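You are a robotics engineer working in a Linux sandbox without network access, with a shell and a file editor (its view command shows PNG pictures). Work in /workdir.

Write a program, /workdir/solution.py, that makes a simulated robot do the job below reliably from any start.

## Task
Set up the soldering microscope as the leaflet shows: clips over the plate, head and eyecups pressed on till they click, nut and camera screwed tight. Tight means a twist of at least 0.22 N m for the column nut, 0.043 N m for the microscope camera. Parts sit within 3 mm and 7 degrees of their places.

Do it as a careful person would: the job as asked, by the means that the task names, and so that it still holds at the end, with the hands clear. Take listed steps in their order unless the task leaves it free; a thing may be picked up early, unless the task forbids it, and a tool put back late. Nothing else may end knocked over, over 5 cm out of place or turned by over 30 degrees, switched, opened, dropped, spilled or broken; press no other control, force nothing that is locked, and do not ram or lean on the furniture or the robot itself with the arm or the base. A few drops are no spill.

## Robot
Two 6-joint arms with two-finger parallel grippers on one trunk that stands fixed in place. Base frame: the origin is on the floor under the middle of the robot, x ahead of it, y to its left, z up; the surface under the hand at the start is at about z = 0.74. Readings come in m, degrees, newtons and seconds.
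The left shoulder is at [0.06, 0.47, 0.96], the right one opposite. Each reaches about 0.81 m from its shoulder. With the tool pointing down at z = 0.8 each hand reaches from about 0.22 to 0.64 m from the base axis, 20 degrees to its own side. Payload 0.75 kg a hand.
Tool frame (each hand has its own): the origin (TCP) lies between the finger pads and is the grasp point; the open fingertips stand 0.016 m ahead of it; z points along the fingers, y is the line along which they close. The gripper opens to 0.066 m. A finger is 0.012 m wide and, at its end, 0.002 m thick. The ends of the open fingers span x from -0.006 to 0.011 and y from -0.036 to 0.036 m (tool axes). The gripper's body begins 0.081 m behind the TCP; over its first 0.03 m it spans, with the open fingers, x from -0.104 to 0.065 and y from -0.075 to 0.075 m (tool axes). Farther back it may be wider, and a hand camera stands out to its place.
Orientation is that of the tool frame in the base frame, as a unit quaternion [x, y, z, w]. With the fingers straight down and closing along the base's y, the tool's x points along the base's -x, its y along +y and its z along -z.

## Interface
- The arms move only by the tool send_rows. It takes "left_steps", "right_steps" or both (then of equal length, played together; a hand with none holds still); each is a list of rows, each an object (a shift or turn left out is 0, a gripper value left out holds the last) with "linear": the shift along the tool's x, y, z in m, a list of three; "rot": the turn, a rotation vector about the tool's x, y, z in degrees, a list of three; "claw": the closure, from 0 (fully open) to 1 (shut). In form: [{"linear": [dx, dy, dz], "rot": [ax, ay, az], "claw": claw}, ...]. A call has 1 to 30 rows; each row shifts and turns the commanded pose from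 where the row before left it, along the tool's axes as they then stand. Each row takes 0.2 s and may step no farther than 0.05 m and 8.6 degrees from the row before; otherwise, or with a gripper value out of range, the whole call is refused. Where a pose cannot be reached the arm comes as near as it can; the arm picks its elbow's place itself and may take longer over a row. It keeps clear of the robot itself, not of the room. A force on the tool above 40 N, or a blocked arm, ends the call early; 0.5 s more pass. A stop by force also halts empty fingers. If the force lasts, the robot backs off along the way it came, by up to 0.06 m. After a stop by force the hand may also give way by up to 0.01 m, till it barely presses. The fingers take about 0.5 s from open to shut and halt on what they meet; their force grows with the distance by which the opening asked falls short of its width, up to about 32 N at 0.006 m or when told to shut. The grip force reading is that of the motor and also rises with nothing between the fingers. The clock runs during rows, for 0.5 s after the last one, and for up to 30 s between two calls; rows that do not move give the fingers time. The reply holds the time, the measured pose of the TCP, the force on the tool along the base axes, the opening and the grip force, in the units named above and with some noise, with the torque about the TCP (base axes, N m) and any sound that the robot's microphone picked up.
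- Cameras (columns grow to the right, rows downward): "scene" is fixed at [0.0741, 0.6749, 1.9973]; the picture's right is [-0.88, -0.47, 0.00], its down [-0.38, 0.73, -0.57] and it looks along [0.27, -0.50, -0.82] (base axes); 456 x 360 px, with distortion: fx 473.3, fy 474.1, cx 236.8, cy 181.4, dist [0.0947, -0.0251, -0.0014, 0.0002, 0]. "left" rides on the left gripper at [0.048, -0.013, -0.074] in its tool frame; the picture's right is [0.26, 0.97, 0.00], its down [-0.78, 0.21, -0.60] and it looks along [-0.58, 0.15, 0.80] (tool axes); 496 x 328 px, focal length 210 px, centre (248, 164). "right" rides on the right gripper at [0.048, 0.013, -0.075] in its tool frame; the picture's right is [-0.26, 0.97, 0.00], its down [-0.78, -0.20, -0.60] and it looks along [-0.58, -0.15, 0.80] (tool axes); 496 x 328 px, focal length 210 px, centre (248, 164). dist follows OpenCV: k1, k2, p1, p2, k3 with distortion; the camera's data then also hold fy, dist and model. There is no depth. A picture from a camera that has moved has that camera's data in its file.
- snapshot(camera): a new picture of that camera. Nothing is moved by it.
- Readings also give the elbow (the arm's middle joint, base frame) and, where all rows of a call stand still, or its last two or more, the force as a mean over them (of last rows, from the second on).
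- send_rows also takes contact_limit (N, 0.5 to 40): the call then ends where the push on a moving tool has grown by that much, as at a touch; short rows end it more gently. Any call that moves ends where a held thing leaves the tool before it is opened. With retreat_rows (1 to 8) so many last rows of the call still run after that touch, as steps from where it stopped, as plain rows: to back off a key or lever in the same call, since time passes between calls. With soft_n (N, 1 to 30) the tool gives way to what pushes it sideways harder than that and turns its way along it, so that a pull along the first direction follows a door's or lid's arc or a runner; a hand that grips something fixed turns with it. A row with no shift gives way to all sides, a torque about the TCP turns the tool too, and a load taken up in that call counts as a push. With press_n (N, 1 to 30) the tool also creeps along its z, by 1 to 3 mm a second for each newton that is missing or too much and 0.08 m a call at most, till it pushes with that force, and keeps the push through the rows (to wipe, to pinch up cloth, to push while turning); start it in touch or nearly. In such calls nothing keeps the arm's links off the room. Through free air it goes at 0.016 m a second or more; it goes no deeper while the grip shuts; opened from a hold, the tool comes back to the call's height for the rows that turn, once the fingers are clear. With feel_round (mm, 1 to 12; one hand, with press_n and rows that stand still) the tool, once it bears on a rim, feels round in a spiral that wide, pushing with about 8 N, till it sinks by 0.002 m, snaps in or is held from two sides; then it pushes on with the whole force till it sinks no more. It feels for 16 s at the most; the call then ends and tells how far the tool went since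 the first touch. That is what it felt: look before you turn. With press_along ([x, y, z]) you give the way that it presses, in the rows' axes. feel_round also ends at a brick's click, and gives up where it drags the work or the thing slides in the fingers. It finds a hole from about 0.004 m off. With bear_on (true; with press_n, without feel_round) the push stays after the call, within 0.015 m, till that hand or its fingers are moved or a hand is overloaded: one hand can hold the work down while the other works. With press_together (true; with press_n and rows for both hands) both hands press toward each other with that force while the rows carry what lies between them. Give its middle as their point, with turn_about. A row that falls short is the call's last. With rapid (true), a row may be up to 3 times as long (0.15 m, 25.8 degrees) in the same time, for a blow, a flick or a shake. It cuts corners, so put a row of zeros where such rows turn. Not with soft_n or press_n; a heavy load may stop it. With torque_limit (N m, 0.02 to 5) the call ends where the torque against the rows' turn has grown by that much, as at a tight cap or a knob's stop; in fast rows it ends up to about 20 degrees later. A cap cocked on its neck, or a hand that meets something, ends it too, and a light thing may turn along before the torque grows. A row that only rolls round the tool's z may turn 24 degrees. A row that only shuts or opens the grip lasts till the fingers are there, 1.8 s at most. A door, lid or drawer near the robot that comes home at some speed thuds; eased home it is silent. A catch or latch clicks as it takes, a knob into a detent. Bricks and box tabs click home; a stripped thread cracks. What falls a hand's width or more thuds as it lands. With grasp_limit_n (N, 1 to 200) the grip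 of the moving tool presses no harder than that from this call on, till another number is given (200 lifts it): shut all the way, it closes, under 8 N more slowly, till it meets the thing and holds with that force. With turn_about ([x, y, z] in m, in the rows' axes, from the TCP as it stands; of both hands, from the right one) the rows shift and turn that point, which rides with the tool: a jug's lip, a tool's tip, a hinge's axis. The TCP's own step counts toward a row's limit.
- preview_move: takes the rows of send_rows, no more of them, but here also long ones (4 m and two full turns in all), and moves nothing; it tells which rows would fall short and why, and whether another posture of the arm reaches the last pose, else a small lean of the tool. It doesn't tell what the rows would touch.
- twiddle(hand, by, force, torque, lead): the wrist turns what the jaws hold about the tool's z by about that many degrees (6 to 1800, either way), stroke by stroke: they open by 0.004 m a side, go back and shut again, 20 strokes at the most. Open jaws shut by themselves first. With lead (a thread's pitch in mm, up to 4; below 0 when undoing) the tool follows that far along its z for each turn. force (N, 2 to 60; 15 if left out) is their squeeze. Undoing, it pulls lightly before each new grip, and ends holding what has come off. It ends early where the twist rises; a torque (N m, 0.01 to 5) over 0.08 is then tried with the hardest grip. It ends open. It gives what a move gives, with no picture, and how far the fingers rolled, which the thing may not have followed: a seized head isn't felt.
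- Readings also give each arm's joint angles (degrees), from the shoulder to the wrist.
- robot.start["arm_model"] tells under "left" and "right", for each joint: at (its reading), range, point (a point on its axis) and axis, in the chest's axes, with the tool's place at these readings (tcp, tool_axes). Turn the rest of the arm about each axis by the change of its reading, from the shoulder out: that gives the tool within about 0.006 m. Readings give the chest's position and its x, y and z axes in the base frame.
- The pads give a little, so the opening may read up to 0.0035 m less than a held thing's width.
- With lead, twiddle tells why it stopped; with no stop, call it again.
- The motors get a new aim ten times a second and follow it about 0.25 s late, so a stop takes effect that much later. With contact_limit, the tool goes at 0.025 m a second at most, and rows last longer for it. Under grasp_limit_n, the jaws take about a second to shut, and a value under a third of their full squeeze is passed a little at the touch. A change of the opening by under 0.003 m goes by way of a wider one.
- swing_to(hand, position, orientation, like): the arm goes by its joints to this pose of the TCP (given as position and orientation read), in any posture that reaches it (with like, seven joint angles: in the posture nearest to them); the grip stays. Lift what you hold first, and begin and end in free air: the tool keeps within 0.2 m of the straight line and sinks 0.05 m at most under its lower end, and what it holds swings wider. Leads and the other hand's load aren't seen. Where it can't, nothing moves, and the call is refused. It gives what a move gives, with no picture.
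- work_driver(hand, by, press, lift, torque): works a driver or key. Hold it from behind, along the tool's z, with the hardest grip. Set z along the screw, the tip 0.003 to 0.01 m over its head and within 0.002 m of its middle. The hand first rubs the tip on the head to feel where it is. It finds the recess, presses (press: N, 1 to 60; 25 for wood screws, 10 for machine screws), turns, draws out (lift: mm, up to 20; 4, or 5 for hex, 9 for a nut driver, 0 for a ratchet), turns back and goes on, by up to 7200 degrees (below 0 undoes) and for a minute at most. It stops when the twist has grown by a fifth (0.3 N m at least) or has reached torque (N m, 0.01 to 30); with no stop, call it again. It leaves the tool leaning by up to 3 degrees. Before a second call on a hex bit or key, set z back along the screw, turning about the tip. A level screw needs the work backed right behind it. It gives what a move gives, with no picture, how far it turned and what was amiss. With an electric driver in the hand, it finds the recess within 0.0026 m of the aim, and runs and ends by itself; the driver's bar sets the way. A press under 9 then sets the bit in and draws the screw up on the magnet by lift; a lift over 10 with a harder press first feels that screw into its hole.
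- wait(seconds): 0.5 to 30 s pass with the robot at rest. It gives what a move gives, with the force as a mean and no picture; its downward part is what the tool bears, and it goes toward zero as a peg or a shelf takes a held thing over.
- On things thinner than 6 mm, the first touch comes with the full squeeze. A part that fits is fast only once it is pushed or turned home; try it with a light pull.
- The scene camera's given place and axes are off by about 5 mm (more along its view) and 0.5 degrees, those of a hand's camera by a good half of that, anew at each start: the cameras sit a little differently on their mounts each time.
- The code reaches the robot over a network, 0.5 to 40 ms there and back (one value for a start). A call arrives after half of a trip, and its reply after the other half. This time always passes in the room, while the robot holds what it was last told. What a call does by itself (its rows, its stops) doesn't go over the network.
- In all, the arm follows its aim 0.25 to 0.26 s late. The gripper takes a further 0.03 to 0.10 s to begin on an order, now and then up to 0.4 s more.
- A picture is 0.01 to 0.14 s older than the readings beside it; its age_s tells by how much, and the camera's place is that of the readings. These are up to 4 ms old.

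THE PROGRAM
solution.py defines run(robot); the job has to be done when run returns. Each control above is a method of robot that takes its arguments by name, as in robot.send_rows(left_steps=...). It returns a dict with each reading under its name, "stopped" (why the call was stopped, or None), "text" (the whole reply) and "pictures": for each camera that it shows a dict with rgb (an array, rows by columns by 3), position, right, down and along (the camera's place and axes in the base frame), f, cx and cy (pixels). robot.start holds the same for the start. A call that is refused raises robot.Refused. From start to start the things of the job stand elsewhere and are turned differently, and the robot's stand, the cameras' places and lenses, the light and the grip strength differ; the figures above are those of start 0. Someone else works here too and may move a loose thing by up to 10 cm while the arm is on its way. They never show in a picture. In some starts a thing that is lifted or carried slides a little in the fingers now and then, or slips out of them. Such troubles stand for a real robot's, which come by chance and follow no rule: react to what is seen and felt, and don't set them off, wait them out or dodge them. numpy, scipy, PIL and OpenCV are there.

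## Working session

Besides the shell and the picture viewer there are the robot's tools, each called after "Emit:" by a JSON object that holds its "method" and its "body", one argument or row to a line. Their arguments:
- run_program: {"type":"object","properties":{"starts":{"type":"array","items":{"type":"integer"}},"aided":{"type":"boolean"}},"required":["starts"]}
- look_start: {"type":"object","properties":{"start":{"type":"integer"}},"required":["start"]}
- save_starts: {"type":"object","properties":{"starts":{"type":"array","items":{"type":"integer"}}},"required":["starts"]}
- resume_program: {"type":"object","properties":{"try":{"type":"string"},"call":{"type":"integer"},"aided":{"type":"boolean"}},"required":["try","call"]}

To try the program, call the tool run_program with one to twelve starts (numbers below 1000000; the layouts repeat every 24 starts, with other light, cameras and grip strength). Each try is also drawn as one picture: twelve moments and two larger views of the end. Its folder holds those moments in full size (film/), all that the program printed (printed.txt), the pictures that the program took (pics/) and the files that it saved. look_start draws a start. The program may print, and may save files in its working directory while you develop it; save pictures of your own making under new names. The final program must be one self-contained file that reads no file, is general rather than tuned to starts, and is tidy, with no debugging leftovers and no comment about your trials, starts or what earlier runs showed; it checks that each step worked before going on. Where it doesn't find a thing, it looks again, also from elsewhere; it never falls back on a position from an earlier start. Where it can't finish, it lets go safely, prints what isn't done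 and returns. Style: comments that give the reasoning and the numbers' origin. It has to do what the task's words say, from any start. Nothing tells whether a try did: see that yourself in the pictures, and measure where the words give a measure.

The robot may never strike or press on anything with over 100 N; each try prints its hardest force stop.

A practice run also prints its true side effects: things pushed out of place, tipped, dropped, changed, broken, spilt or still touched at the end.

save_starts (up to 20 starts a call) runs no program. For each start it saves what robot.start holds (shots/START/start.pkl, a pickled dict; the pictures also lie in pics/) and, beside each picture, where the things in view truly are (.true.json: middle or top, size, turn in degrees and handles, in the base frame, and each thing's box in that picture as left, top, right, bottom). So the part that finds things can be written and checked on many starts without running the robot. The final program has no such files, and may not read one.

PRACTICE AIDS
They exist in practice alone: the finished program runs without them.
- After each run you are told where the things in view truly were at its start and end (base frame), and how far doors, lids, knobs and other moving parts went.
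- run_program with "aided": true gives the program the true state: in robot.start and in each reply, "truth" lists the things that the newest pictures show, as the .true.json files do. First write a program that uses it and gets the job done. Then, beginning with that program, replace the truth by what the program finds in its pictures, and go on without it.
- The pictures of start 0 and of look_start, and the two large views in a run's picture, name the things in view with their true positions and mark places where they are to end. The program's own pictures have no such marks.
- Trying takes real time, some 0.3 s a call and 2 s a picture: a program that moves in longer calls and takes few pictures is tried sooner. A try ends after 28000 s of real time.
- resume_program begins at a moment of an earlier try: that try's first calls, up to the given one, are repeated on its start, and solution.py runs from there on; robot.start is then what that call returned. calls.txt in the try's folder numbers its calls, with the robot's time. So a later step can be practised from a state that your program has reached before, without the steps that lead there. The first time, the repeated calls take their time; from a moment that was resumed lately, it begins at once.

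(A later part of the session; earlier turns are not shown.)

```bash
cd /workdir && cat src/j_plan.py src/k_skills.py src/l_screw.py src/m_job.py
```

```text
# ---------------------------------------------------------------- choosing arm and grasp

PLAY = 9 * MM                                   # the least by which the fingers open beyond a part


class Site:
    """A pose at which a part is taken up or put down, and what each grasp costs there.
    The part comes and goes along `way`, over the length `run`."""

    def __init__(self, scene, part, T, way=EZ, run=25 * MM, variants=None):
        self.scene, self.part, self.T, self.way, self.run = scene, part, T, way, run
        self.variants = part.spins if variants is None else variants
        self.known = {}

    def costs(self, arm, wanted):
        """For the wanted grasps (a mask): the least cost of each, and the variant of the pose that has it."""
        grasps = self.part.grasps
        cost, choice = self.known.setdefault(arm, (np.full(len(grasps), np.nan), np.zeros(len(grasps), int)))
        new = np.flatnonzero(wanted & np.isnan(cost))
        if len(new):
            tools = self.T @ self.variants @ np.array([grasps[k].T for k in new])[:, None]
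            table = self.rate(arm, tools.reshape(-1, 4, 4)).reshape(len(new), -1)
            cost[new], choice[new] = table.min(1), table.argmin(1)
        return np.where(wanted, cost, np.inf), choice

    def rate(self, arm, tools, margin=2.5 * MM):
        """Little room in the joints, little clearance and a hand that lies flat all cost."""
        along = [pose(None, self.way * self.run * u) @ tools for u in (0.35, 1)]
        q = arm.angles(np.array([tools, tools @ at(z=-20), tools @ at(z=-45), *along]))
        room = arm.room(q).min(0)
        cost, alive = np.full(len(tools), np.inf), np.flatnonzero((room > 3) & (tools[:, 2, 2] < 0.1))
        gap = np.full(len(tools), np.inf)
        for k, allowance in enumerate(np.array([0, 3, 6, 0, 4]) * MM):
            gap[alive] = np.minimum(gap[alive], arm.gaps(q[k, alive], min(self.part.width + PLAY, arm.WIDEST), skip=[self.part],
                                                         tips=2 * MM) - allowance)
            alive = alive[gap[alive] > margin]
        q = q[0, alive]
        cost[alive] = (np.maximum(22 - room[alive], 0) ** 2 / 60 + np.maximum(9 - gap[alive] / MM, 0) ** 2 / 10
                       + 1.5 * (1 + tools[alive, 2, 2]) + 0.1 * q[:, 3] ** 2 + 0.05 * q[:, 5] ** 2)
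        return cost


def lying_at(scene, part):
    """Where a loose part is now, with all the ways in which that pose can be read."""
    variants = part.spins
    if part.round:                              # one of its spins has the fingers close exactly level
        variants = turn(EZ, heading(part.T[2, :2])) @ variants
    if part.flip is not None:
        variants = np.concatenate([variants, variants @ part.flip])
    return Site(scene, part, part.T, variants=variants)


def seat_of(scene, part):
    return Site(scene, part, part.seat, part.seat[:3, 2], part.entry + 22 * MM)


class Move:
    """The cheapest way for one arm to carry a part from one site to another."""

    def __init__(self, source, target, arms, shunned=()):
        self.source, self.target, self.cost = source, target, np.inf
        part = source.part
        own = np.array([grasp.cost for grasp in part.grasps])
        for arm in arms:
            first, second = (target, source) if target.known and not source.known else (source, target)
            total = own + first.costs(arm, own < np.inf)[0]
            total += second.costs(arm, total < self.cost)[0]
            for other, grasp in shunned:        # what went wrong before is tried again only for want of better
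                total += 2.5 * (other is arm) * np.array([np.allclose(g.T, grasp.T, atol=0.1) for g in part.grasps])
            k = total.argmin()
            if total[k] < self.cost:
                self.cost, self.arm, self.grasp = total[k], arm, part.grasps[k]
                self.taken, self.given = (site.variants[site.known[arm][1][k]] for site in (source, target))


def free_spots(scene, part, reach):
    """Flat places on the board and the table with nothing within `reach`."""
    spots = apply(scene.board.T, grid(np.arange(*WORK_X, .012), np.arange(*WORK_Y, .012), [0]))
    rim = turns(EZ, range(0, 360, 45))[:, :3, 0] * (min(reach, 30 * MM) + 4 * MM)
    ground = np.array([scene.ground(spots + offset) for offset in rim])
    spots[:, 2] = ground[0]
    on_bench = apply(inv(scene.board.T), spots)[:, 0] > WORK_X[0] + reach + 15 * MM
    spots = spots[on_bench & (np.ptp(ground, axis=0) == 0) & (np.abs(apply(inv(scene.board.T), spots)[:, 1]) < 0.5)]
    column = spots[:, None] + np.outer([6, 30, 60], EZ) * MM
    gaps = scene.clearance(column, 0, [scene.table, scene.board, part], horizon=reach + 30 * MM) - reach
    return spots[gaps > 8 * MM], gaps[gaps > 8 * MM]


def rests(scene, part, rng):
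    """Places where a part can be set down to be grasped anew, in the ways that it stands or lies still."""
    lies = [] if part.shape is CLIP else [np.eye(4)]
    if abs(part.T[2, 2]) < 0.6:
        lies.append(pose(align(part.T[:3, 2], part.T[:3, 2] * [1, 1, 0]) @ part.T[:3, :3]))
    elif part.T[2, 2] < 0 and part.flip is None:
        lies.append(turn(EY, 90))
    sites = []
    for lie in lies:
        spots, gaps = free_spots(scene, part, np.linalg.norm(apply(lie, part.skin - part.shape.middle)[:, :2], axis=1).max())
        # Where both arms reach, and in each arm's easy reach; roomy places first.
        far = np.array([np.linalg.norm(spots - arm.chain.shoulder, axis=1) for arm in scene.arms])
        merits, chosen = [far.max(0)] * 4 + [np.abs(one - 0.53) + 0.1 * far.max(0) for one in far] * 2, []
        for merit in merits:
            merit = merit - 3 * gaps + sum(np.linalg.norm(spots - spots[k], axis=1) < 0.05 for k in chosen)
            chosen += [merit.argmin()] if len(spots) else []
        count = 1 if part.round and lie[2, 2] > 0.9 else 2 if len(part.spins) == 4 and lie[2, 2] > 0.9 else 5
        for k in chosen:
            for T in turns(EZ, rng.uniform(0, 360) + np.arange(count) * (45 if count == 2 else 72)) @ lie:
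                T[:3, 3] = spots[k] - T[:3, :3] @ part.shape.middle
                T[2, 3] += spots[k, 2] - apply(T, part.shape.vertices)[:, 2].min()
                sites.append(Site(scene, part, T))
    if part.shape is CLIP:                      # it swivels in its hole, so it may go in askew
        for T in part.seat @ turns(EZ, [-90, -60, -30, 30, 60, 90]):
            sites.append(Site(scene, part, T, EZ, part.entry + 22 * MM))
    return sites


def next_move(scene, part, rng, shunned):
    """Straight to the seat if that is easy; else to the rest from which the whole way is cheapest."""
    here, seat = lying_at(scene, part), seat_of(scene, part)
    best = Move(here, seat, scene.arms, shunned)
    least = best.cost
    if least > 9:
        for rest in rests(scene, part, rng):
            there = Move(here, rest, scene.arms, shunned)
            if there.cost + 4 < least:
                # A rest with no way on still counts if it stands the part up or brings it nearer.
                gain = 5 * (rest.T[2, 2] - part.T[2, 2]) + 10 * np.linalg.norm(part.T[:2, 3] - seat.T[:2, 3]) \
                    - 10 * np.linalg.norm(rest.T[:2, 3] - seat.T[:2, 3])
                total = there.cost + 4 + min(Move(rest, seat, scene.arms).cost, 60 - 5 * gain)
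                if total < least:
                    best, least = there, total
    if least == np.inf:
        raise Trouble(f"no hand can take the {part.name} where it lies")
    best.final = best.target is seat
    return best


# ---------------------------------------------------------------- taking a part up

class Lost(Trouble):
    """A part is not where it was believed to be."""


def observe(arm, loose, earlier=(), slid=1.0, reaches=(5, 3, 2)):
    """Takes a picture and fits the camera, the loose things and the held part to it; `slid` scales how far
    that part may have moved in the fingers. Returns the view and the share of edges found of each thing."""
    scene, view, part = arm.scene, arm.look(), arm.held
    view.info, loose = view.info / 2, dict(loose)
    if part is not None:
        in_hand = Thing(part.shape, inv(arm.cal.mount) @ arm.hold)
        view.near.append(in_hand)
        # The pads fix it across them, and it turns most easily about the line between them.
        loose[in_hand] = information(inv(arm.cal.mount), (slid, 0.4, slid), (0.5 + 0.7 * slid, 2.5 * slid, 0.5 + 0.7 * slid),
                                     in_hand.T[:3, :3] @ arm.pinch)
    marks = scene.marks + [thing for thing in scene.parts if thing.mounted and thing.settled]
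    found = fit([*earlier, view], [thing for thing in scene.things if thing is not part], loose, marks, reaches)
    arm.local = view.T @ inv(arm.cal.tool(view.q) @ arm.cal.mount)
    if part is not None:
        arm.hold, found[part] = arm.cal.mount @ in_hand.T, found[in_hand]
        part.T = arm.tool() @ arm.hold
    return view, found


def locate(arm, part, earlier=()):
    """Refines a part's pose from near by, or finds that it has gone."""
    before = part.T.copy()
    for shift_mm, turn_deg, reaches in ((2, 5, (7, 4, 2, 2)), (6, 12, (16, 10, 5, 3, 2))):
        part.T = before.copy()
        view, found = observe(arm, {part: information(before, shift_mm, turn_deg, before[:3, :3] @ part.shape.middle)},
                              earlier, reaches=reaches)
        if found[part][0] > 0.5:
            return view
    part.T = before
    raise Lost(f"the {part.name} is not where it was")


def widest_opening(arm, part, tools):
    """How far the fingers can be open at these poses without coming much nearer to the part's neighbours."""
    q, openings = arm.angles(np.array(tools)), np.minimum(part.width + np.array([60, 24, 16, 12, 9]) * MM, arm.WIDEST)
    if np.isnan(q).any():
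        raise NoWay(f"the {arm.side} arm does not reach the {part.name}")
    gaps = np.array([arm.gaps(q, opening, skip=[part], tips=2 * MM).min() for opening in openings])
    return openings[np.argmax(gaps >= min(gaps.max() - 0.5 * MM, 8 * MM))]


def take(arm, part, grasp):
    """Grasps a part and lifts it clear."""
    def tool(back):
        T = part.T @ grasp.T
        tips = apply(T, hand_balls(part.width)[:, :3])
        low = (tips[:, 2] - arm.scene.ground(tips)).min()
        return moved(T, max(1 * MM - low, 0) * EZ) @ at(z=-back)

    opening = widest_opening(arm, part, [tool(45), tool(20)])
    if opening < arm.opening - 3 * MM:
        arm.grip(opening)
    arm.travel(tool(45))
    if opening > arm.opening + 3 * MM:
        arm.grip(opening)
    planned = part.T.copy()
    first = locate(arm, part)
    if np.linalg.norm(apply(part.T, part.skin) - apply(planned, part.skin), axis=1).max() > 9 * MM:
        raise Trouble(f"the {part.name} lies otherwise than it seemed to")
    arm.line(tool(20), 8 * MM)
    locate(arm, part, [first])
    narrower = min(widest_opening(arm, part, [tool(10), tool(0)]), part.width + 24 * MM)
    if narrower < arm.opening - 3 * MM:
        arm.grip(narrower)
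    arm.line(tool(8), 5 * MM)
    arm.line(tool(0), 3 * MM)
    # Closing centres the part between the pads and squares it to them; along them it stays as it was.
    seen = difference(inv(arm.tool()) @ part.T @ pose(None, grasp.pinch), inv(grasp.T) @ pose(None, grasp.pinch))
    hold = twist(inv(grasp.T) @ pose(None, grasp.pinch), seen * [1, 0, 1, 0, 1, 0]) @ pose(None, -grasp.pinch)
    arm.grip(0)
    if not -5 * MM < arm.opening - part.width < 2.5 * MM:
        arm.grip(narrower)
        arm.line(tool(45))
        raise Lost(f"the fingers missed the {part.name}")
    arm.held, arm.hold, arm.pinch = part, hold, grasp.pinch
    part.mounted = False
    arm.slack.forget(1)
    arm.line(moved(arm.tool(), 30 * MM * EZ), 8 * MM)
    check_hold(arm, {}, 1.5)


def check_hold(arm, loose, slid):
    """Makes sure that the part is still in the fingers, and measures how."""
    part, hold = arm.held, arm.hold
    poses_before = {thing: thing.T for thing in loose}
    if arm.opening > part.width - 7 * MM:
        for scale, reaches in ((slid, (6, 3, 2)), (5, (20, 12, 6, 3, 2))):
            arm.hold = hold
            for thing, T in poses_before.items():
                thing.T = T
            if observe(arm, loose, slid=scale, reaches=reaches)[1][part][0] > 0.45:
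                return
        arm.hold = hold
        return
    arm.held = None
    raise Lost(f"the {part.name} slipped out of the fingers")


# ---------------------------------------------------------------- putting it in its place

class Placing:
    """A held part on its way into a seat or onto a rest. Heights are measured from there along the way in."""

    def __init__(self, arm, site, final):
        self.arm, self.part, self.site, self.final = arm, arm.held, site, final
        self.parent = self.part.parent if final else arm.scene.stand
        self.entry = site.run - 22 * MM
        costs = site.rate(arm, site.T @ site.variants @ inv(arm.hold), margin=0)
        if costs.min() == np.inf:
            raise NoWay(f"as it is held, the {self.part.name} cannot be put there")
        self.on_parent = inv(self.parent.T) @ site.T @ site.variants[costs.argmin()]
        self.way_on_parent = self.parent.T[:3, :3].T @ site.way

    @property
    def goal(self):
        return self.parent.T @ self.on_parent

    @property
    def way(self):
        return self.parent.T[:3, :3] @ self.way_on_parent

    @property
    def height(self):
        return (self.part.T[:3, 3] - self.goal[:3, 3]) @ self.way

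    def tool(self, height, aside=(0, 0), spin=0):
        return moved(self.goal @ shift(*aside) @ turn(EZ, spin), height * self.way) @ inv(self.arm.hold)

    def look(self, slid):
        loose = {} if self.parent is self.arm.scene.stand else {self.parent: information(self.parent.T, 0.8, 1.0)}
        check_hold(self.arm, loose, slid)

    def approach(self):
        self.arm.travel(self.tool(self.entry + 22 * MM))
        self.look(1.5)
        self.arm.line(self.tool(self.entry + 9 * MM), 5 * MM)
        self.look(0.5)

    def enter(self):
        """Lowers the part past the seat's mouth; where it lands on the rim, it is lifted and aimed anew."""
        arm = self.arm
        for attempt in range(8):
            aside = 0.8 * MM * (attempt > 1) * np.array([np.cos(2.4 * attempt), np.sin(2.4 * attempt)])
            arm.line(self.tool(self.entry + 3.5 * MM, aside), 2.5 * MM)
            arm.line(self.tool(self.entry - 5.5 * MM, aside), 2 * MM, free=False)
            if self.height < max(self.entry - 2.8 * MM, 1.2 * MM):
                return
            arm.line(self.tool(self.entry + 9 * MM), 4 * MM, free=False)
            self.look(1)
        raise Trouble(f"the {self.part.name} does not go in")

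    def lower(self):
        arm = self.arm
        if self.height > 12 * MM:
            arm.line(self.tool(6 * MM), 8 * MM, free=False)
        arm.line(self.tool(-3 * MM), 3 * MM, free=False)

    def torque(self, q, newtons):
        """What the joints must exert to press the part along its way in."""
        point = (self.arm.chain.forward(q) @ self.arm.hold)[..., :3, 3]
        return -newtons * self.way @ self.arm.chain.jacobian(q, point)[..., :3, :]

    def push(self, newtons, rows=3):
        """Presses the part along its way in, from where it is."""
        q = self.arm.q
        self.arm.play([q] * rows, push=np.outer(np.arange(1, rows + 1) / rows, self.torque(q, newtons)), free=False)

    def stir(self, newtons, radius, spin=0.0, turns=2):
        """Presses while the hand circles about the aim and twists to and fro; the soft arm lets the seat guide the part."""
        u = np.arange(1, 7 * turns + 2) / (7 * turns + 1)
        swell, angle = np.minimum(1, 2.5 * np.sin(np.pi * u)), 2 * np.pi * turns * u
        path = self.arm.angles(np.array([self.tool(self.height, k * radius * np.array([np.cos(a), np.sin(a)]), k * spin * np.sin(1.5 * a))
                                         for k, a in zip(swell, angle)]))
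        if np.isnan(path).any():
            raise NoWay(f"the {self.arm.side} arm does not reach that far")
        self.arm.play(path, push=self.torque(path, newtons), free=False)

    def let_go(self):
        """Eases off, opens and backs away."""
        arm, part = self.arm, self.part
        self.push(1, 1)
        here = arm.tool()
        opening = min(widest_opening(arm, part, [here, here @ at(z=-15)]), part.width + 16 * MM)
        arm.held = None
        arm.grip(opening)
        arm.slack.forget(1)
        arm.line(here @ at(z=-12), 4 * MM, free=False)
        arm.line(here @ at(z=-40), 12 * MM)


# ---------------------------------------------------------------- screwing

class Stroke:
    """The longest clockwise sweep that a hand can make about a part's axis. The arms seldom reach the
    top of the microscope with an upright hand, so the hand leans and goes round on a cone."""

    def __init__(self, scene, part):
        self.scene, self.part = scene, part
        axis = part.seat[:3, 2]
        self.frame = pose(align(part.T[:3, 2], axis) @ part.T[:3, :3], part.T[:3, 3])
        angles, best = np.arange(360, -360, -5), 0
        for arm, grasp in itertools.product(scene.arms, part.grasps):
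            if abs(grasp.lean) > 40 or (grasp.pinch != part.grasps[0].pinch).any():
                continue
            tools = self.frame @ turns(EZ, angles[:72]) @ grasp.T
            q = arm.angles(np.array([tools, tools @ at(z=-40), shift(z=-9 * MM) @ tools]))
            good = arm.room(q).min(0) > 7
            good[good] = arm.gaps(q[2, good], part.width + 18 * MM, skip=[part, part.parent]) > 3 * MM
            good, q = np.tile(good, 2), np.tile(q[0], (2, 1))
            first = 0
            for k in range(1, len(angles)):
                if not (good[k - 1] and good[k]) or np.abs(q[k] - q[k - 1]).max() > 20 * DEG:
                    first = k
                length = min(angles[first] - angles[k], 200)
                length = length if part.round or length < 100 else 100 + (length >= 190) * 90
                merit = length / (1 + abs(grasp.lean) / 25)
                if merit > best and length >= (40 if part.round else 100):
                    best, self.arm, self.grasp, self.first, self.last = merit, arm, grasp, angles[k] + length, angles[k]
        if not best:
            raise NoWay(f"no hand can turn the {part.name}")


# ---------------------------------------------------------------- the job

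class Job:
    def __init__(self, robot):
        self.robot, self.rng = robot, np.random.default_rng(0)
        self.scene = scene = Scene(np.round(robot.start["chest position"], 2))
        scene.arms = [Arm(robot, side, scene) for side in ("left", "right")]
        self.kit = kit(scene.stand)

    def survey(self):
        scene = self.scene
        find_board(View(self.robot.start["pictures"]["scene"]), scene)
        scene.use(None)
        find_board(View(self.robot.snapshot(camera="scene")["pictures"]["scene"]), scene)
        find_parts(self.kit, first_survey(scene, self.rng), scene, self.rng, 4)

    def mount(self, part):
        scene, shunned = self.scene, []
        for _ in range(8):
            move = next_move(scene, part, self.rng, shunned)
            arm = scene.use(move.arm)
            part.T = part.T @ move.taken
            take(arm, part, move.grasp)
            placing = Placing(arm, move.target, move.final)
            placing.approach()
            if placing.entry > 3 * MM or move.final:
                placing.enter()
            placing.lower()
            placing.let_go()
            locate(arm, part)
            if move.final:
                part.mounted = True
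                return
```

```bash
cd /workdir && cat src/e_vision.py src/f_scene.py
```

```text
# ---------------------------------------------------------------- fitting shapes to pictures

class View:
    """A picture without distortion and the camera's pose. `near` holds what rides with the
    camera (fingers, a held part), at poses in the camera's axes."""

    def __init__(self, picture):
        self.f = float(picture["f"])
        self.centre = np.array([picture["cx"], picture["cy"]], float) - 0.5   # pixel middles at whole numbers
        rgb = np.ascontiguousarray(picture["rgb"])
        if picture.get("dist") is not None:
            K = np.array([[self.f, 0, self.centre[0]], [0, self.f, self.centre[1]], [0, 0, 1]])
            lens = K.copy()
            lens[1, 1] = picture.get("fy", self.f)
            rgb = cv2.undistort(rgb, lens, np.array(picture["dist"], float), None, K)
        self.rgb = rgb
        self.size = np.array(rgb.shape[1::-1])
        axes = np.array([picture["right"], picture["down"], picture["along"]], float).T
        self.T = pose(Rotation.from_matrix(axes).as_matrix(), picture["position"])
        self.near, self.prior, self.info = [], self.T.copy(), None

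    def smooth(self, sigma):
        return cv2.GaussianBlur(self.rgb.astype(np.float32), (0, 0), sigma)

    def pixels(self, local):
        return local[..., :2] / np.maximum(local[..., 2:], 1e-4) * self.f + self.centre

    def project(self, points):
        return self.pixels(apply(inv(self.T), points))

    def rays(self, uv):
        return np.concatenate([(uv - self.centre) / self.f, np.ones(uv.shape[:-1] + (1,))], -1)

    def inside(self, uv, border=2):
        return ((uv >= border) & (uv <= self.size - 1 - border)).all(-1)

    def placed(self, things):
        """Each thing in sight, with its pose in the camera's axes."""
        back = inv(self.T)
        listed = [(t, back @ t.T) for t in things if t not in self.near] + [(t, t.T) for t in self.near]
        cone = np.arctan(np.linalg.norm(self.size) / 2 / self.f)
        middles = np.array([apply(M, t.shape.middle) for t, M in listed]).reshape(-1, 3)
        off = np.hypot(middles[:, 0], middles[:, 1]) * np.cos(cone) - middles[:, 2] * np.sin(cone)
        return [pair for pair, o in zip(listed, off) if o < pair[0].shape.radius]


def lookup(image, uv):
    flat = uv.reshape(-1, 2).astype(np.float32)
    width = 1024                                # remap takes no more than 32767 rows or columns
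    grid = np.resize(flat, (len(flat) // width + 1, width, 2)) if len(flat) else np.zeros((1, 1, 2), np.float32)
    out = cv2.remap(image, grid, None, cv2.INTER_LINEAR, borderMode=cv2.BORDER_REPLICATE)
    return out.reshape((-1,) + image.shape[2:])[:len(flat)].reshape(uv.shape[:-1] + image.shape[2:])


def shade(colours, upward):
    """The room's light comes from above: sides show about 0.7 of a top's brightness."""
    lit = np.array(colours, float)
    lit[..., :3] *= (0.68 + np.where(upward > 0, 0.32, 0.2) * upward)[..., None]
    return lit


def cast(view, placed, uv):
    """What each pixel should show: depth, shaded colour and the index into `placed` (-1: nothing known)."""
    depth, colour, which = np.full(len(uv), np.inf), np.zeros((len(uv), 4)), np.full(len(uv), -1)
    if not len(uv) or not placed:
        return depth, colour, which
    low, high = uv.min(0), uv.max(0)
    gathered = []
    for k, (thing, M) in enumerate(placed):
        shape = thing.shape
        middle = apply(M, shape.middle)
        if middle[2] > 1.5 * shape.radius:
            span = 2 * view.f * shape.radius / (middle[2] - shape.radius)
            if (view.pixels(middle) + span < low).any() or (view.pixels(middle) - span > high).any():
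                continue
        normals, vertices = shape.normals @ M[:3, :3].T, apply(M, shape.vertices)
        front = (normals * vertices[shape.quads[:, 0]]).sum(1) < 0
        gathered.append((vertices[shape.quads[front]], normals[front], shape.colours[front], np.full(front.sum(), k)))
    if not gathered:
        return depth, colour, which
    corners, normals, colours, owner = (np.concatenate(part) for part in zip(*gathered))
    # Faces and pixels meet in cells of 4 px, so that each face is tried on few pixels only.
    flat = view.pixels(corners)
    first = np.floor((np.maximum(flat.min(1), low) - low) / 4).astype(int)
    last = np.floor((np.minimum(flat.max(1), high) - low) / 4).astype(int)
    cell = ((uv - low) // 4).astype(int)
    columns, rows = cell.max(0) + 1
    key = cell[:, 1] * columns + cell[:, 0]
    order = np.argsort(key)
    starts = np.searchsorted(key[order], np.arange(columns * rows + 1))
    usable = (last >= first).all(1) & (corners[..., 2].max(1) > 0.005)
    face, row = spread(np.where(usable, last[:, 1] - first[:, 1] + 1, 0))
    begin = starts[(first[face, 1] + row) * columns + first[face, 0]]
    run, step = spread(starts[(first[face, 1] + row) * columns + last[face, 0] + 1] - begin)
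    face, pixel = face[run], order[begin[run] + step]
    rays, sides = view.rays(uv), np.cross(corners, np.roll(corners, -1, 1))
    for side in range(4):
        within = np.einsum("ij,ij->i", sides[face, side], rays[pixel]) <= 1e-14
        face, pixel = face[within], pixel[within]
    far = (normals * corners[:, 0]).sum(1)[face] / (np.einsum("ij,ij->i", normals[face], rays[pixel]) - 1e-15)
    order = np.argsort(-far)
    order = order[far[order] > 0]
    face, pixel = face[order], pixel[order]
    depth[pixel], which[pixel] = far[order], owner[face]
    colour[pixel] = shade(colours[face], normals[face] @ view.T[2, :3])
    return depth, colour, which


class Outline:
    """Points on the visible edges of some things, with the step in colour expected across each."""

    def __init__(self, view, things, wanted, spacing=2.5, most=450):
        placed = view.placed(things)
        parts = [(np.zeros((0, 3)), np.zeros((0, 3)), np.zeros(0, int), np.zeros(0, int), np.zeros((0, 3)))]
        for k, (thing, M) in enumerate(placed):
            if thing in wanted:
                points, tangents, source = self.along_edges(view, thing.shape, M, spacing, most)
                parts.append((points, tangents, np.full(len(points), k), np.full(len(points), wanted.index(thing)), source))
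        points, tangents, own, owner, source = (np.concatenate(part) for part in zip(*parts))
        uv = view.pixels(points)
        way = unit(view.pixels(points + 1e-4 * tangents) - uv)
        normal = np.c_[way[:, 1], -way[:, 0]]
        depth, colour, which = cast(view, placed, np.vstack([uv, uv + 1.2 * normal, uv - 1.2 * normal]))
        depth, colour, which = depth.reshape(3, -1), colour.reshape(3, -1, 4), which.reshape(3, -1)
        unknown = (which[1:] < 0).any(0)
        step = (colour[1, :, :3] - colour[2, :, :3]) / (colour[1:, :, :3].mean((0, 2)) + 25)[:, None]
        size = np.linalg.norm(step, axis=1) / np.sqrt(3)
        shiny = colour[1:, :, 3].any(0)
        # Something nearer right beside an edge would be taken for it.
        crowded = ((depth[1:] < points[:, 2] - 12 * MM) & (which[1:] != own)).any(0)
        keep = ((depth[0] > points[:, 2] - 1.5 * MM) & view.inside(uv, 3) & ~crowded & (which[1:] == own).any(0)
                & ((size > 0.08) | unknown | (shiny & (which[1] != which[2]))))
        self.sure = (~unknown & (size > np.where(shiny, 0.5, 0.25)))[keep]
        self.size = np.where(unknown, 0.3, size)[keep]
        self.points, self.tangents, self.uv, self.normal = points[keep], tangents[keep], uv[keep], normal[keep]
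        self.step, self.owner, self.source = unit(step[keep]), owner[keep], source[keep]

    @staticmethod
    def along_edges(view, shape, M, spacing, most):
        vertices = apply(M, shape.vertices)
        front = ((shape.normals @ M[:3, :3].T) * vertices[shape.quads[:, 0]]).sum(1) < 0
        a, b = front[shape.edges[:, 2]], front[shape.edges[:, 3]]
        shown = (a != b) | (shape.sharp & a)
        edges, spans = shape.edges[shown], shape.spans[shown]
        start, way = vertices[edges[:, 0]], vertices[edges[:, 1]] - vertices[edges[:, 0]]
        ends = start[:, None] + way[:, None] * spans[..., None]
        uv = view.pixels(ends)
        length = np.linalg.norm(uv[:, 1] - uv[:, 0], axis=1) * ((ends[..., 2] > 0.015).all(1) & view.inside(uv).any(1))
        total = np.r_[0, np.cumsum(length)]
        marks = np.arange(spacing / 2, total[-1], max(spacing, total[-1] / (3 * most)))
        piece = np.searchsorted(total, marks) - 1
        u = spans[piece, 0] + (marks - total[piece]) / length[piece] * (spans[piece, 1] - spans[piece, 0])
        return start[piece] + way[piece] * u[:, None], unit(way[piece]), np.c_[edges[piece, :2], u]

    def response(self, change, level):
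        """How much a change of colour per pixel (..., points, 3) looks like the expected edge."""
        change = change / (level[..., None] + 25) / np.sqrt(3)
        return np.where(self.sure, (change * self.step).sum(-1), np.linalg.norm(change, axis=-1))

    def search(self, view, reach):
        """The three best edges across each point: their offsets in px and how credible each is."""
        s = np.arange(-reach - 1, reach + 1.1, 0.5)
        line = self.uv + s[:, None, None] * self.normal
        side = np.c_[-self.normal[:, 1], self.normal[:, 0]]
        image = view.smooth(0.6)
        profile = sum(lookup(image, line + k * side) for k in (-1, 0, 1)) / 3
        r = self.response(profile[2:] - profile[:-2], profile[np.abs(s) < 2.1].mean((0, 2)))
        before, here, after = r[:-2], r[1:-1], r[2:]
        # A sharp step spreads over about two pixels; weak ones must still stand out of the grain.
        full = np.clip(0.3 * self.size, 0.07, 0.25)
        credit = np.clip((here - 0.018) / full, 0, 1.5) * (here >= before) * (here > after)
        credit *= view.inside(line[2:-2], 1)
        offsets = s[2:-2, None] + 0.25 * (after - before) / np.maximum(2 * here - before - after, 1e-6)
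        best = np.argsort(-credit, axis=0)[:3]
        credit = np.take_along_axis(credit, best, 0)
        return np.where(credit > 0, np.take_along_axis(offsets, best, 0), 0).T, credit.T

    def slopes(self, view):
        """Pixels across the edge for each metre that a point moves, in the camera's axes."""
        x, y, z = self.points.T
        across = self.normal * view.f / z[:, None]
        return np.c_[across, -(across[:, 0] * x + across[:, 1] * y) / z]


def information(T, shift_mm, turn_deg, lever=np.zeros(3)):
    """Inverse covariance of a pose that is known this well along and about the axes of T;
    the shift is that of the point at `lever` from its origin."""
    info, link = np.zeros((6, 6)), np.eye(6)
    for k, sigma in enumerate((np.ones(3) * shift_mm * MM, np.ones(3) * turn_deg * DEG)):
        info[3 * k:3 * k + 3, 3 * k:3 * k + 3] = T[:3, :3] @ np.diag(sigma ** -2.0) @ T[:3, :3].T
    link[:3, 3:] = np.cross(lever, np.eye(3))
    return link.T @ info @ link


EDGE_SIGMA = 1.2        # px; well above the scatter of 0.3, since neighbouring points err together


def fit(views, things, loose, marks=(), reaches=(6, 3, 2)):
    """Moves the things in `loose` (thing: information on its present pose) and each camera that has
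    `info` until the edges of `loose` and `marks` lie on the pictures' edges.
    Returns for each of those things the share of its edge points found and their number."""
    wanted = list(loose) + [t for t in marks if t not in loose]
    unknowns = list(loose) + [v for v in views if v.info is not None]
    priors = [(t.T.copy(), loose[t]) for t in loose] + [(v.prior, v.info) for v in unknowns[len(loose):]]
    count = 6 * len(unknowns)
    if not views:
        return {thing: (0.0, 0) for thing in wanted}
    for reach in reaches:
        blocks = []
        for view in views:
            outline = Outline(view, things, wanted)
            offsets, credit = outline.search(view, reach)
            slopes, J = outline.slopes(view), np.zeros((len(offsets), count))
            for k, thing in enumerate(wanted):
                own, riding = outline.owner == k, thing in view.near
                frame = np.eye(4) if riding else view.T
                g, X = slopes[own] @ frame[:3, :3].T, apply(frame, outline.points[own])
                if thing in loose:
                    J[own, 6 * k:6 * k + 6] = np.c_[g, np.cross(X - thing.T[:3, 3], g)]
                if view.info is not None and not riding:
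                    j = 6 * unknowns.index(view)
                    J[own, j:j + 6] = -np.c_[g, np.cross(X - view.T[:3, 3], g)]
            blocks.append((J, offsets, credit, np.where(outline.sure, 1.0, 0.4), outline.owner))
        J, offsets, credit, trust, owner = (np.concatenate(part) for part in zip(*blocks))
        held, pull, step = np.zeros((count, count)), np.zeros(count), np.zeros(count)
        for k, (unknown, (T, info)) in enumerate(zip(unknowns, priors)):
            held[6 * k:6 * k + 6, 6 * k:6 * k + 6] = info
            pull[6 * k:6 * k + 6] = info @ difference(T, unknown.T)
        # Each point is shared among its candidate edges and "no edge"; the sharing narrows step by step.
        for sigma in np.geomspace(reach / 2, max(0.5, reach / 6), 7) if count else ():
            like = credit * np.exp(-0.5 * ((offsets - (J @ step)[:, None]) / sigma) ** 2)
            total = like.sum(1) + 1e-9
            weight = trust * total / (total + 0.25) / EDGE_SIGMA ** 2
            aim = (like * offsets).sum(1) / total
            step = np.linalg.solve(J.T @ (J * weight[:, None]) + held, J.T @ (weight * aim) + pull)
        for k, unknown in enumerate(unknowns):
            unknown.T = twist(unknown.T, step[6 * k:6 * k + 6])
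    found = (np.minimum(2 * credit, 1) * (np.abs(offsets - (J @ step)[:, None]) < 0.9)).max(1)
    if count:
        spread_of = np.linalg.inv(J.T @ (J * weight[:, None]) + held)
        for k, unknown in enumerate(unknowns):
            unknown.covariance = spread_of[6 * k:6 * k + 6, 6 * k:6 * k + 6]
    return {thing: ((trust * found)[owner == k].sum() / (trust[owner == k].sum() + 3), int((owner == k).sum()))
            for k, thing in enumerate(wanted)}


def edge_scores(view, outline, motions, blur=1.3):
    """How well an outline lies on edges after each of many rigid motions in the camera's axes."""
    image = view.smooth(blur)
    across, down = (cv2.Sobel(image, cv2.CV_32F, 1 - k, k, scale=1 / 8) for k in (0, 1))
    level, trust = image.mean(2), np.where(outline.sure, 1.0, 0.4)
    full = np.clip(0.3 * outline.size, 0.07, 0.25) / blur
    scores = []
    for M in np.array_split(motions, len(motions) * len(trust) // 150000 + 1):
        uv = view.pixels(outline.points @ M[:, :3, :3].transpose(0, 2, 1) + M[:, None, :3, 3])
        change = lookup(across, uv) * outline.normal[:, :1] + lookup(down, uv) * outline.normal[:, 1:]
        r = np.clip(outline.response(change, lookup(level, uv)) / full, -0.5, 1) * view.inside(uv)
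        scores.append(r @ trust / (trust.sum() + 3))
    return np.concatenate(scores)


def aim_camera(view, things, marks, degrees):
    """Turns a camera that may point wrong by this much so that the marks fall on the picture's edges."""
    for span, step, blur in ((degrees, 1.0, 2.5), (1.5, 0.5, 1.5)):
        outline = Outline(view, things, list(marks), spacing=6, most=70)
        line = np.arange(-span, span + 0.01, step)
        turns = np.array(list(itertools.product(line, line, np.arange(-span, span + 0.01, 2 * step)))) * DEG
        motions = np.tile(np.eye(4), (len(turns), 1, 1))
        motions[:, :3, :3] = Rotation.from_rotvec(turns).as_matrix()
        scores = edge_scores(view, outline, motions, blur)
        view.T = view.T @ inv(motions[scores.argmax()])
    return scores.max()



# ---------------------------------------------------------------- what stands where

TABLE_Z, BOARD_THICKNESS = 0.74, 8 * MM


class Trouble(Exception):
    """A step went wrong; the text says how."""


class NoWay(Trouble):
    """An arm cannot get somewhere; nothing has moved."""


class Scene:
    """Everything known on the table, and how near the arms come to it."""

    def __init__(self, chest):
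        self.trunk = Thing(TRUNK, pose(None, chest), "trunk")
        self.table, self.board, self.holders, self.stand = self.fixed = [
            Thing(shape, np.eye(4), name)
            for shape, name in ((TABLE, "table"), (BOARD, "board"), (HOLDERS, "holders"), (STAND, "stand"))]
        self.marks = self.fixed[1:]
        self.leaflet = None
        self.parts, self.arms = [], []

    def set_board(self, T):
        for thing in self.fixed:
            thing.T = T.copy()

    @property
    def things(self):
        return self.fixed + [self.trunk] + [t for t in [self.leaflet] + self.parts if t is not None]

    def use(self, arm):
        """One arm works at a time; the other waits beyond its reach."""
        for other in self.arms:
            if other is not arm:
                other.park()
        return arm

    def ground(self, points):
        """The height of the table, the board or the stand's foot under each point."""
        x, y, _ = np.abs(apply(inv(self.board.T), points)).T
        return TABLE_Z + np.select([(x < 0.11) & (y < 0.08), (x < 0.145) & (y < 0.38)], [28 * MM, BOARD_THICKNESS], 0)

    def clearance(self, points, radii, skip=(), leeway=0.0, horizon=30 * MM):
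        """For sets of balls (sets, balls, 3): each set's least distance from all things but those skipped.
        `leeway` is added to a ball's distance from the table and the board; none counts as more than `horizon`."""
        flat = points.reshape(-1, 3)
        radii, leeway = (np.broadcast_to(values, points.shape[:2]).ravel() for values in (radii, leeway))
        gap, lowest = np.full(len(flat), horizon), flat[:, 2] - radii - horizon
        if self.table not in skip:              # other furniture adjoins the table at the same height
            gap = np.minimum(gap, flat[:, 2] - radii - TABLE_Z + leeway)
        for thing in self.things[1:]:
            if thing in skip:
                continue
            low, high = thing.bounds()
            near = np.flatnonzero(lowest < high[2])
            reach = radii[near] + horizon
            for axis in (1, 0):
                within = (flat[near, axis] > low[axis] - reach) & (flat[near, axis] < high[axis] + reach)
                near, reach = near[within], reach[within]
            if len(near):
                distance = thing.shape.distance(apply(inv(thing.T), flat[near])) - radii[near]
                gap[near] = np.minimum(gap[near], distance + leeway[near] * (thing is self.board))
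        return gap.reshape(points.shape[:2]).min(1, initial=horizon)
```

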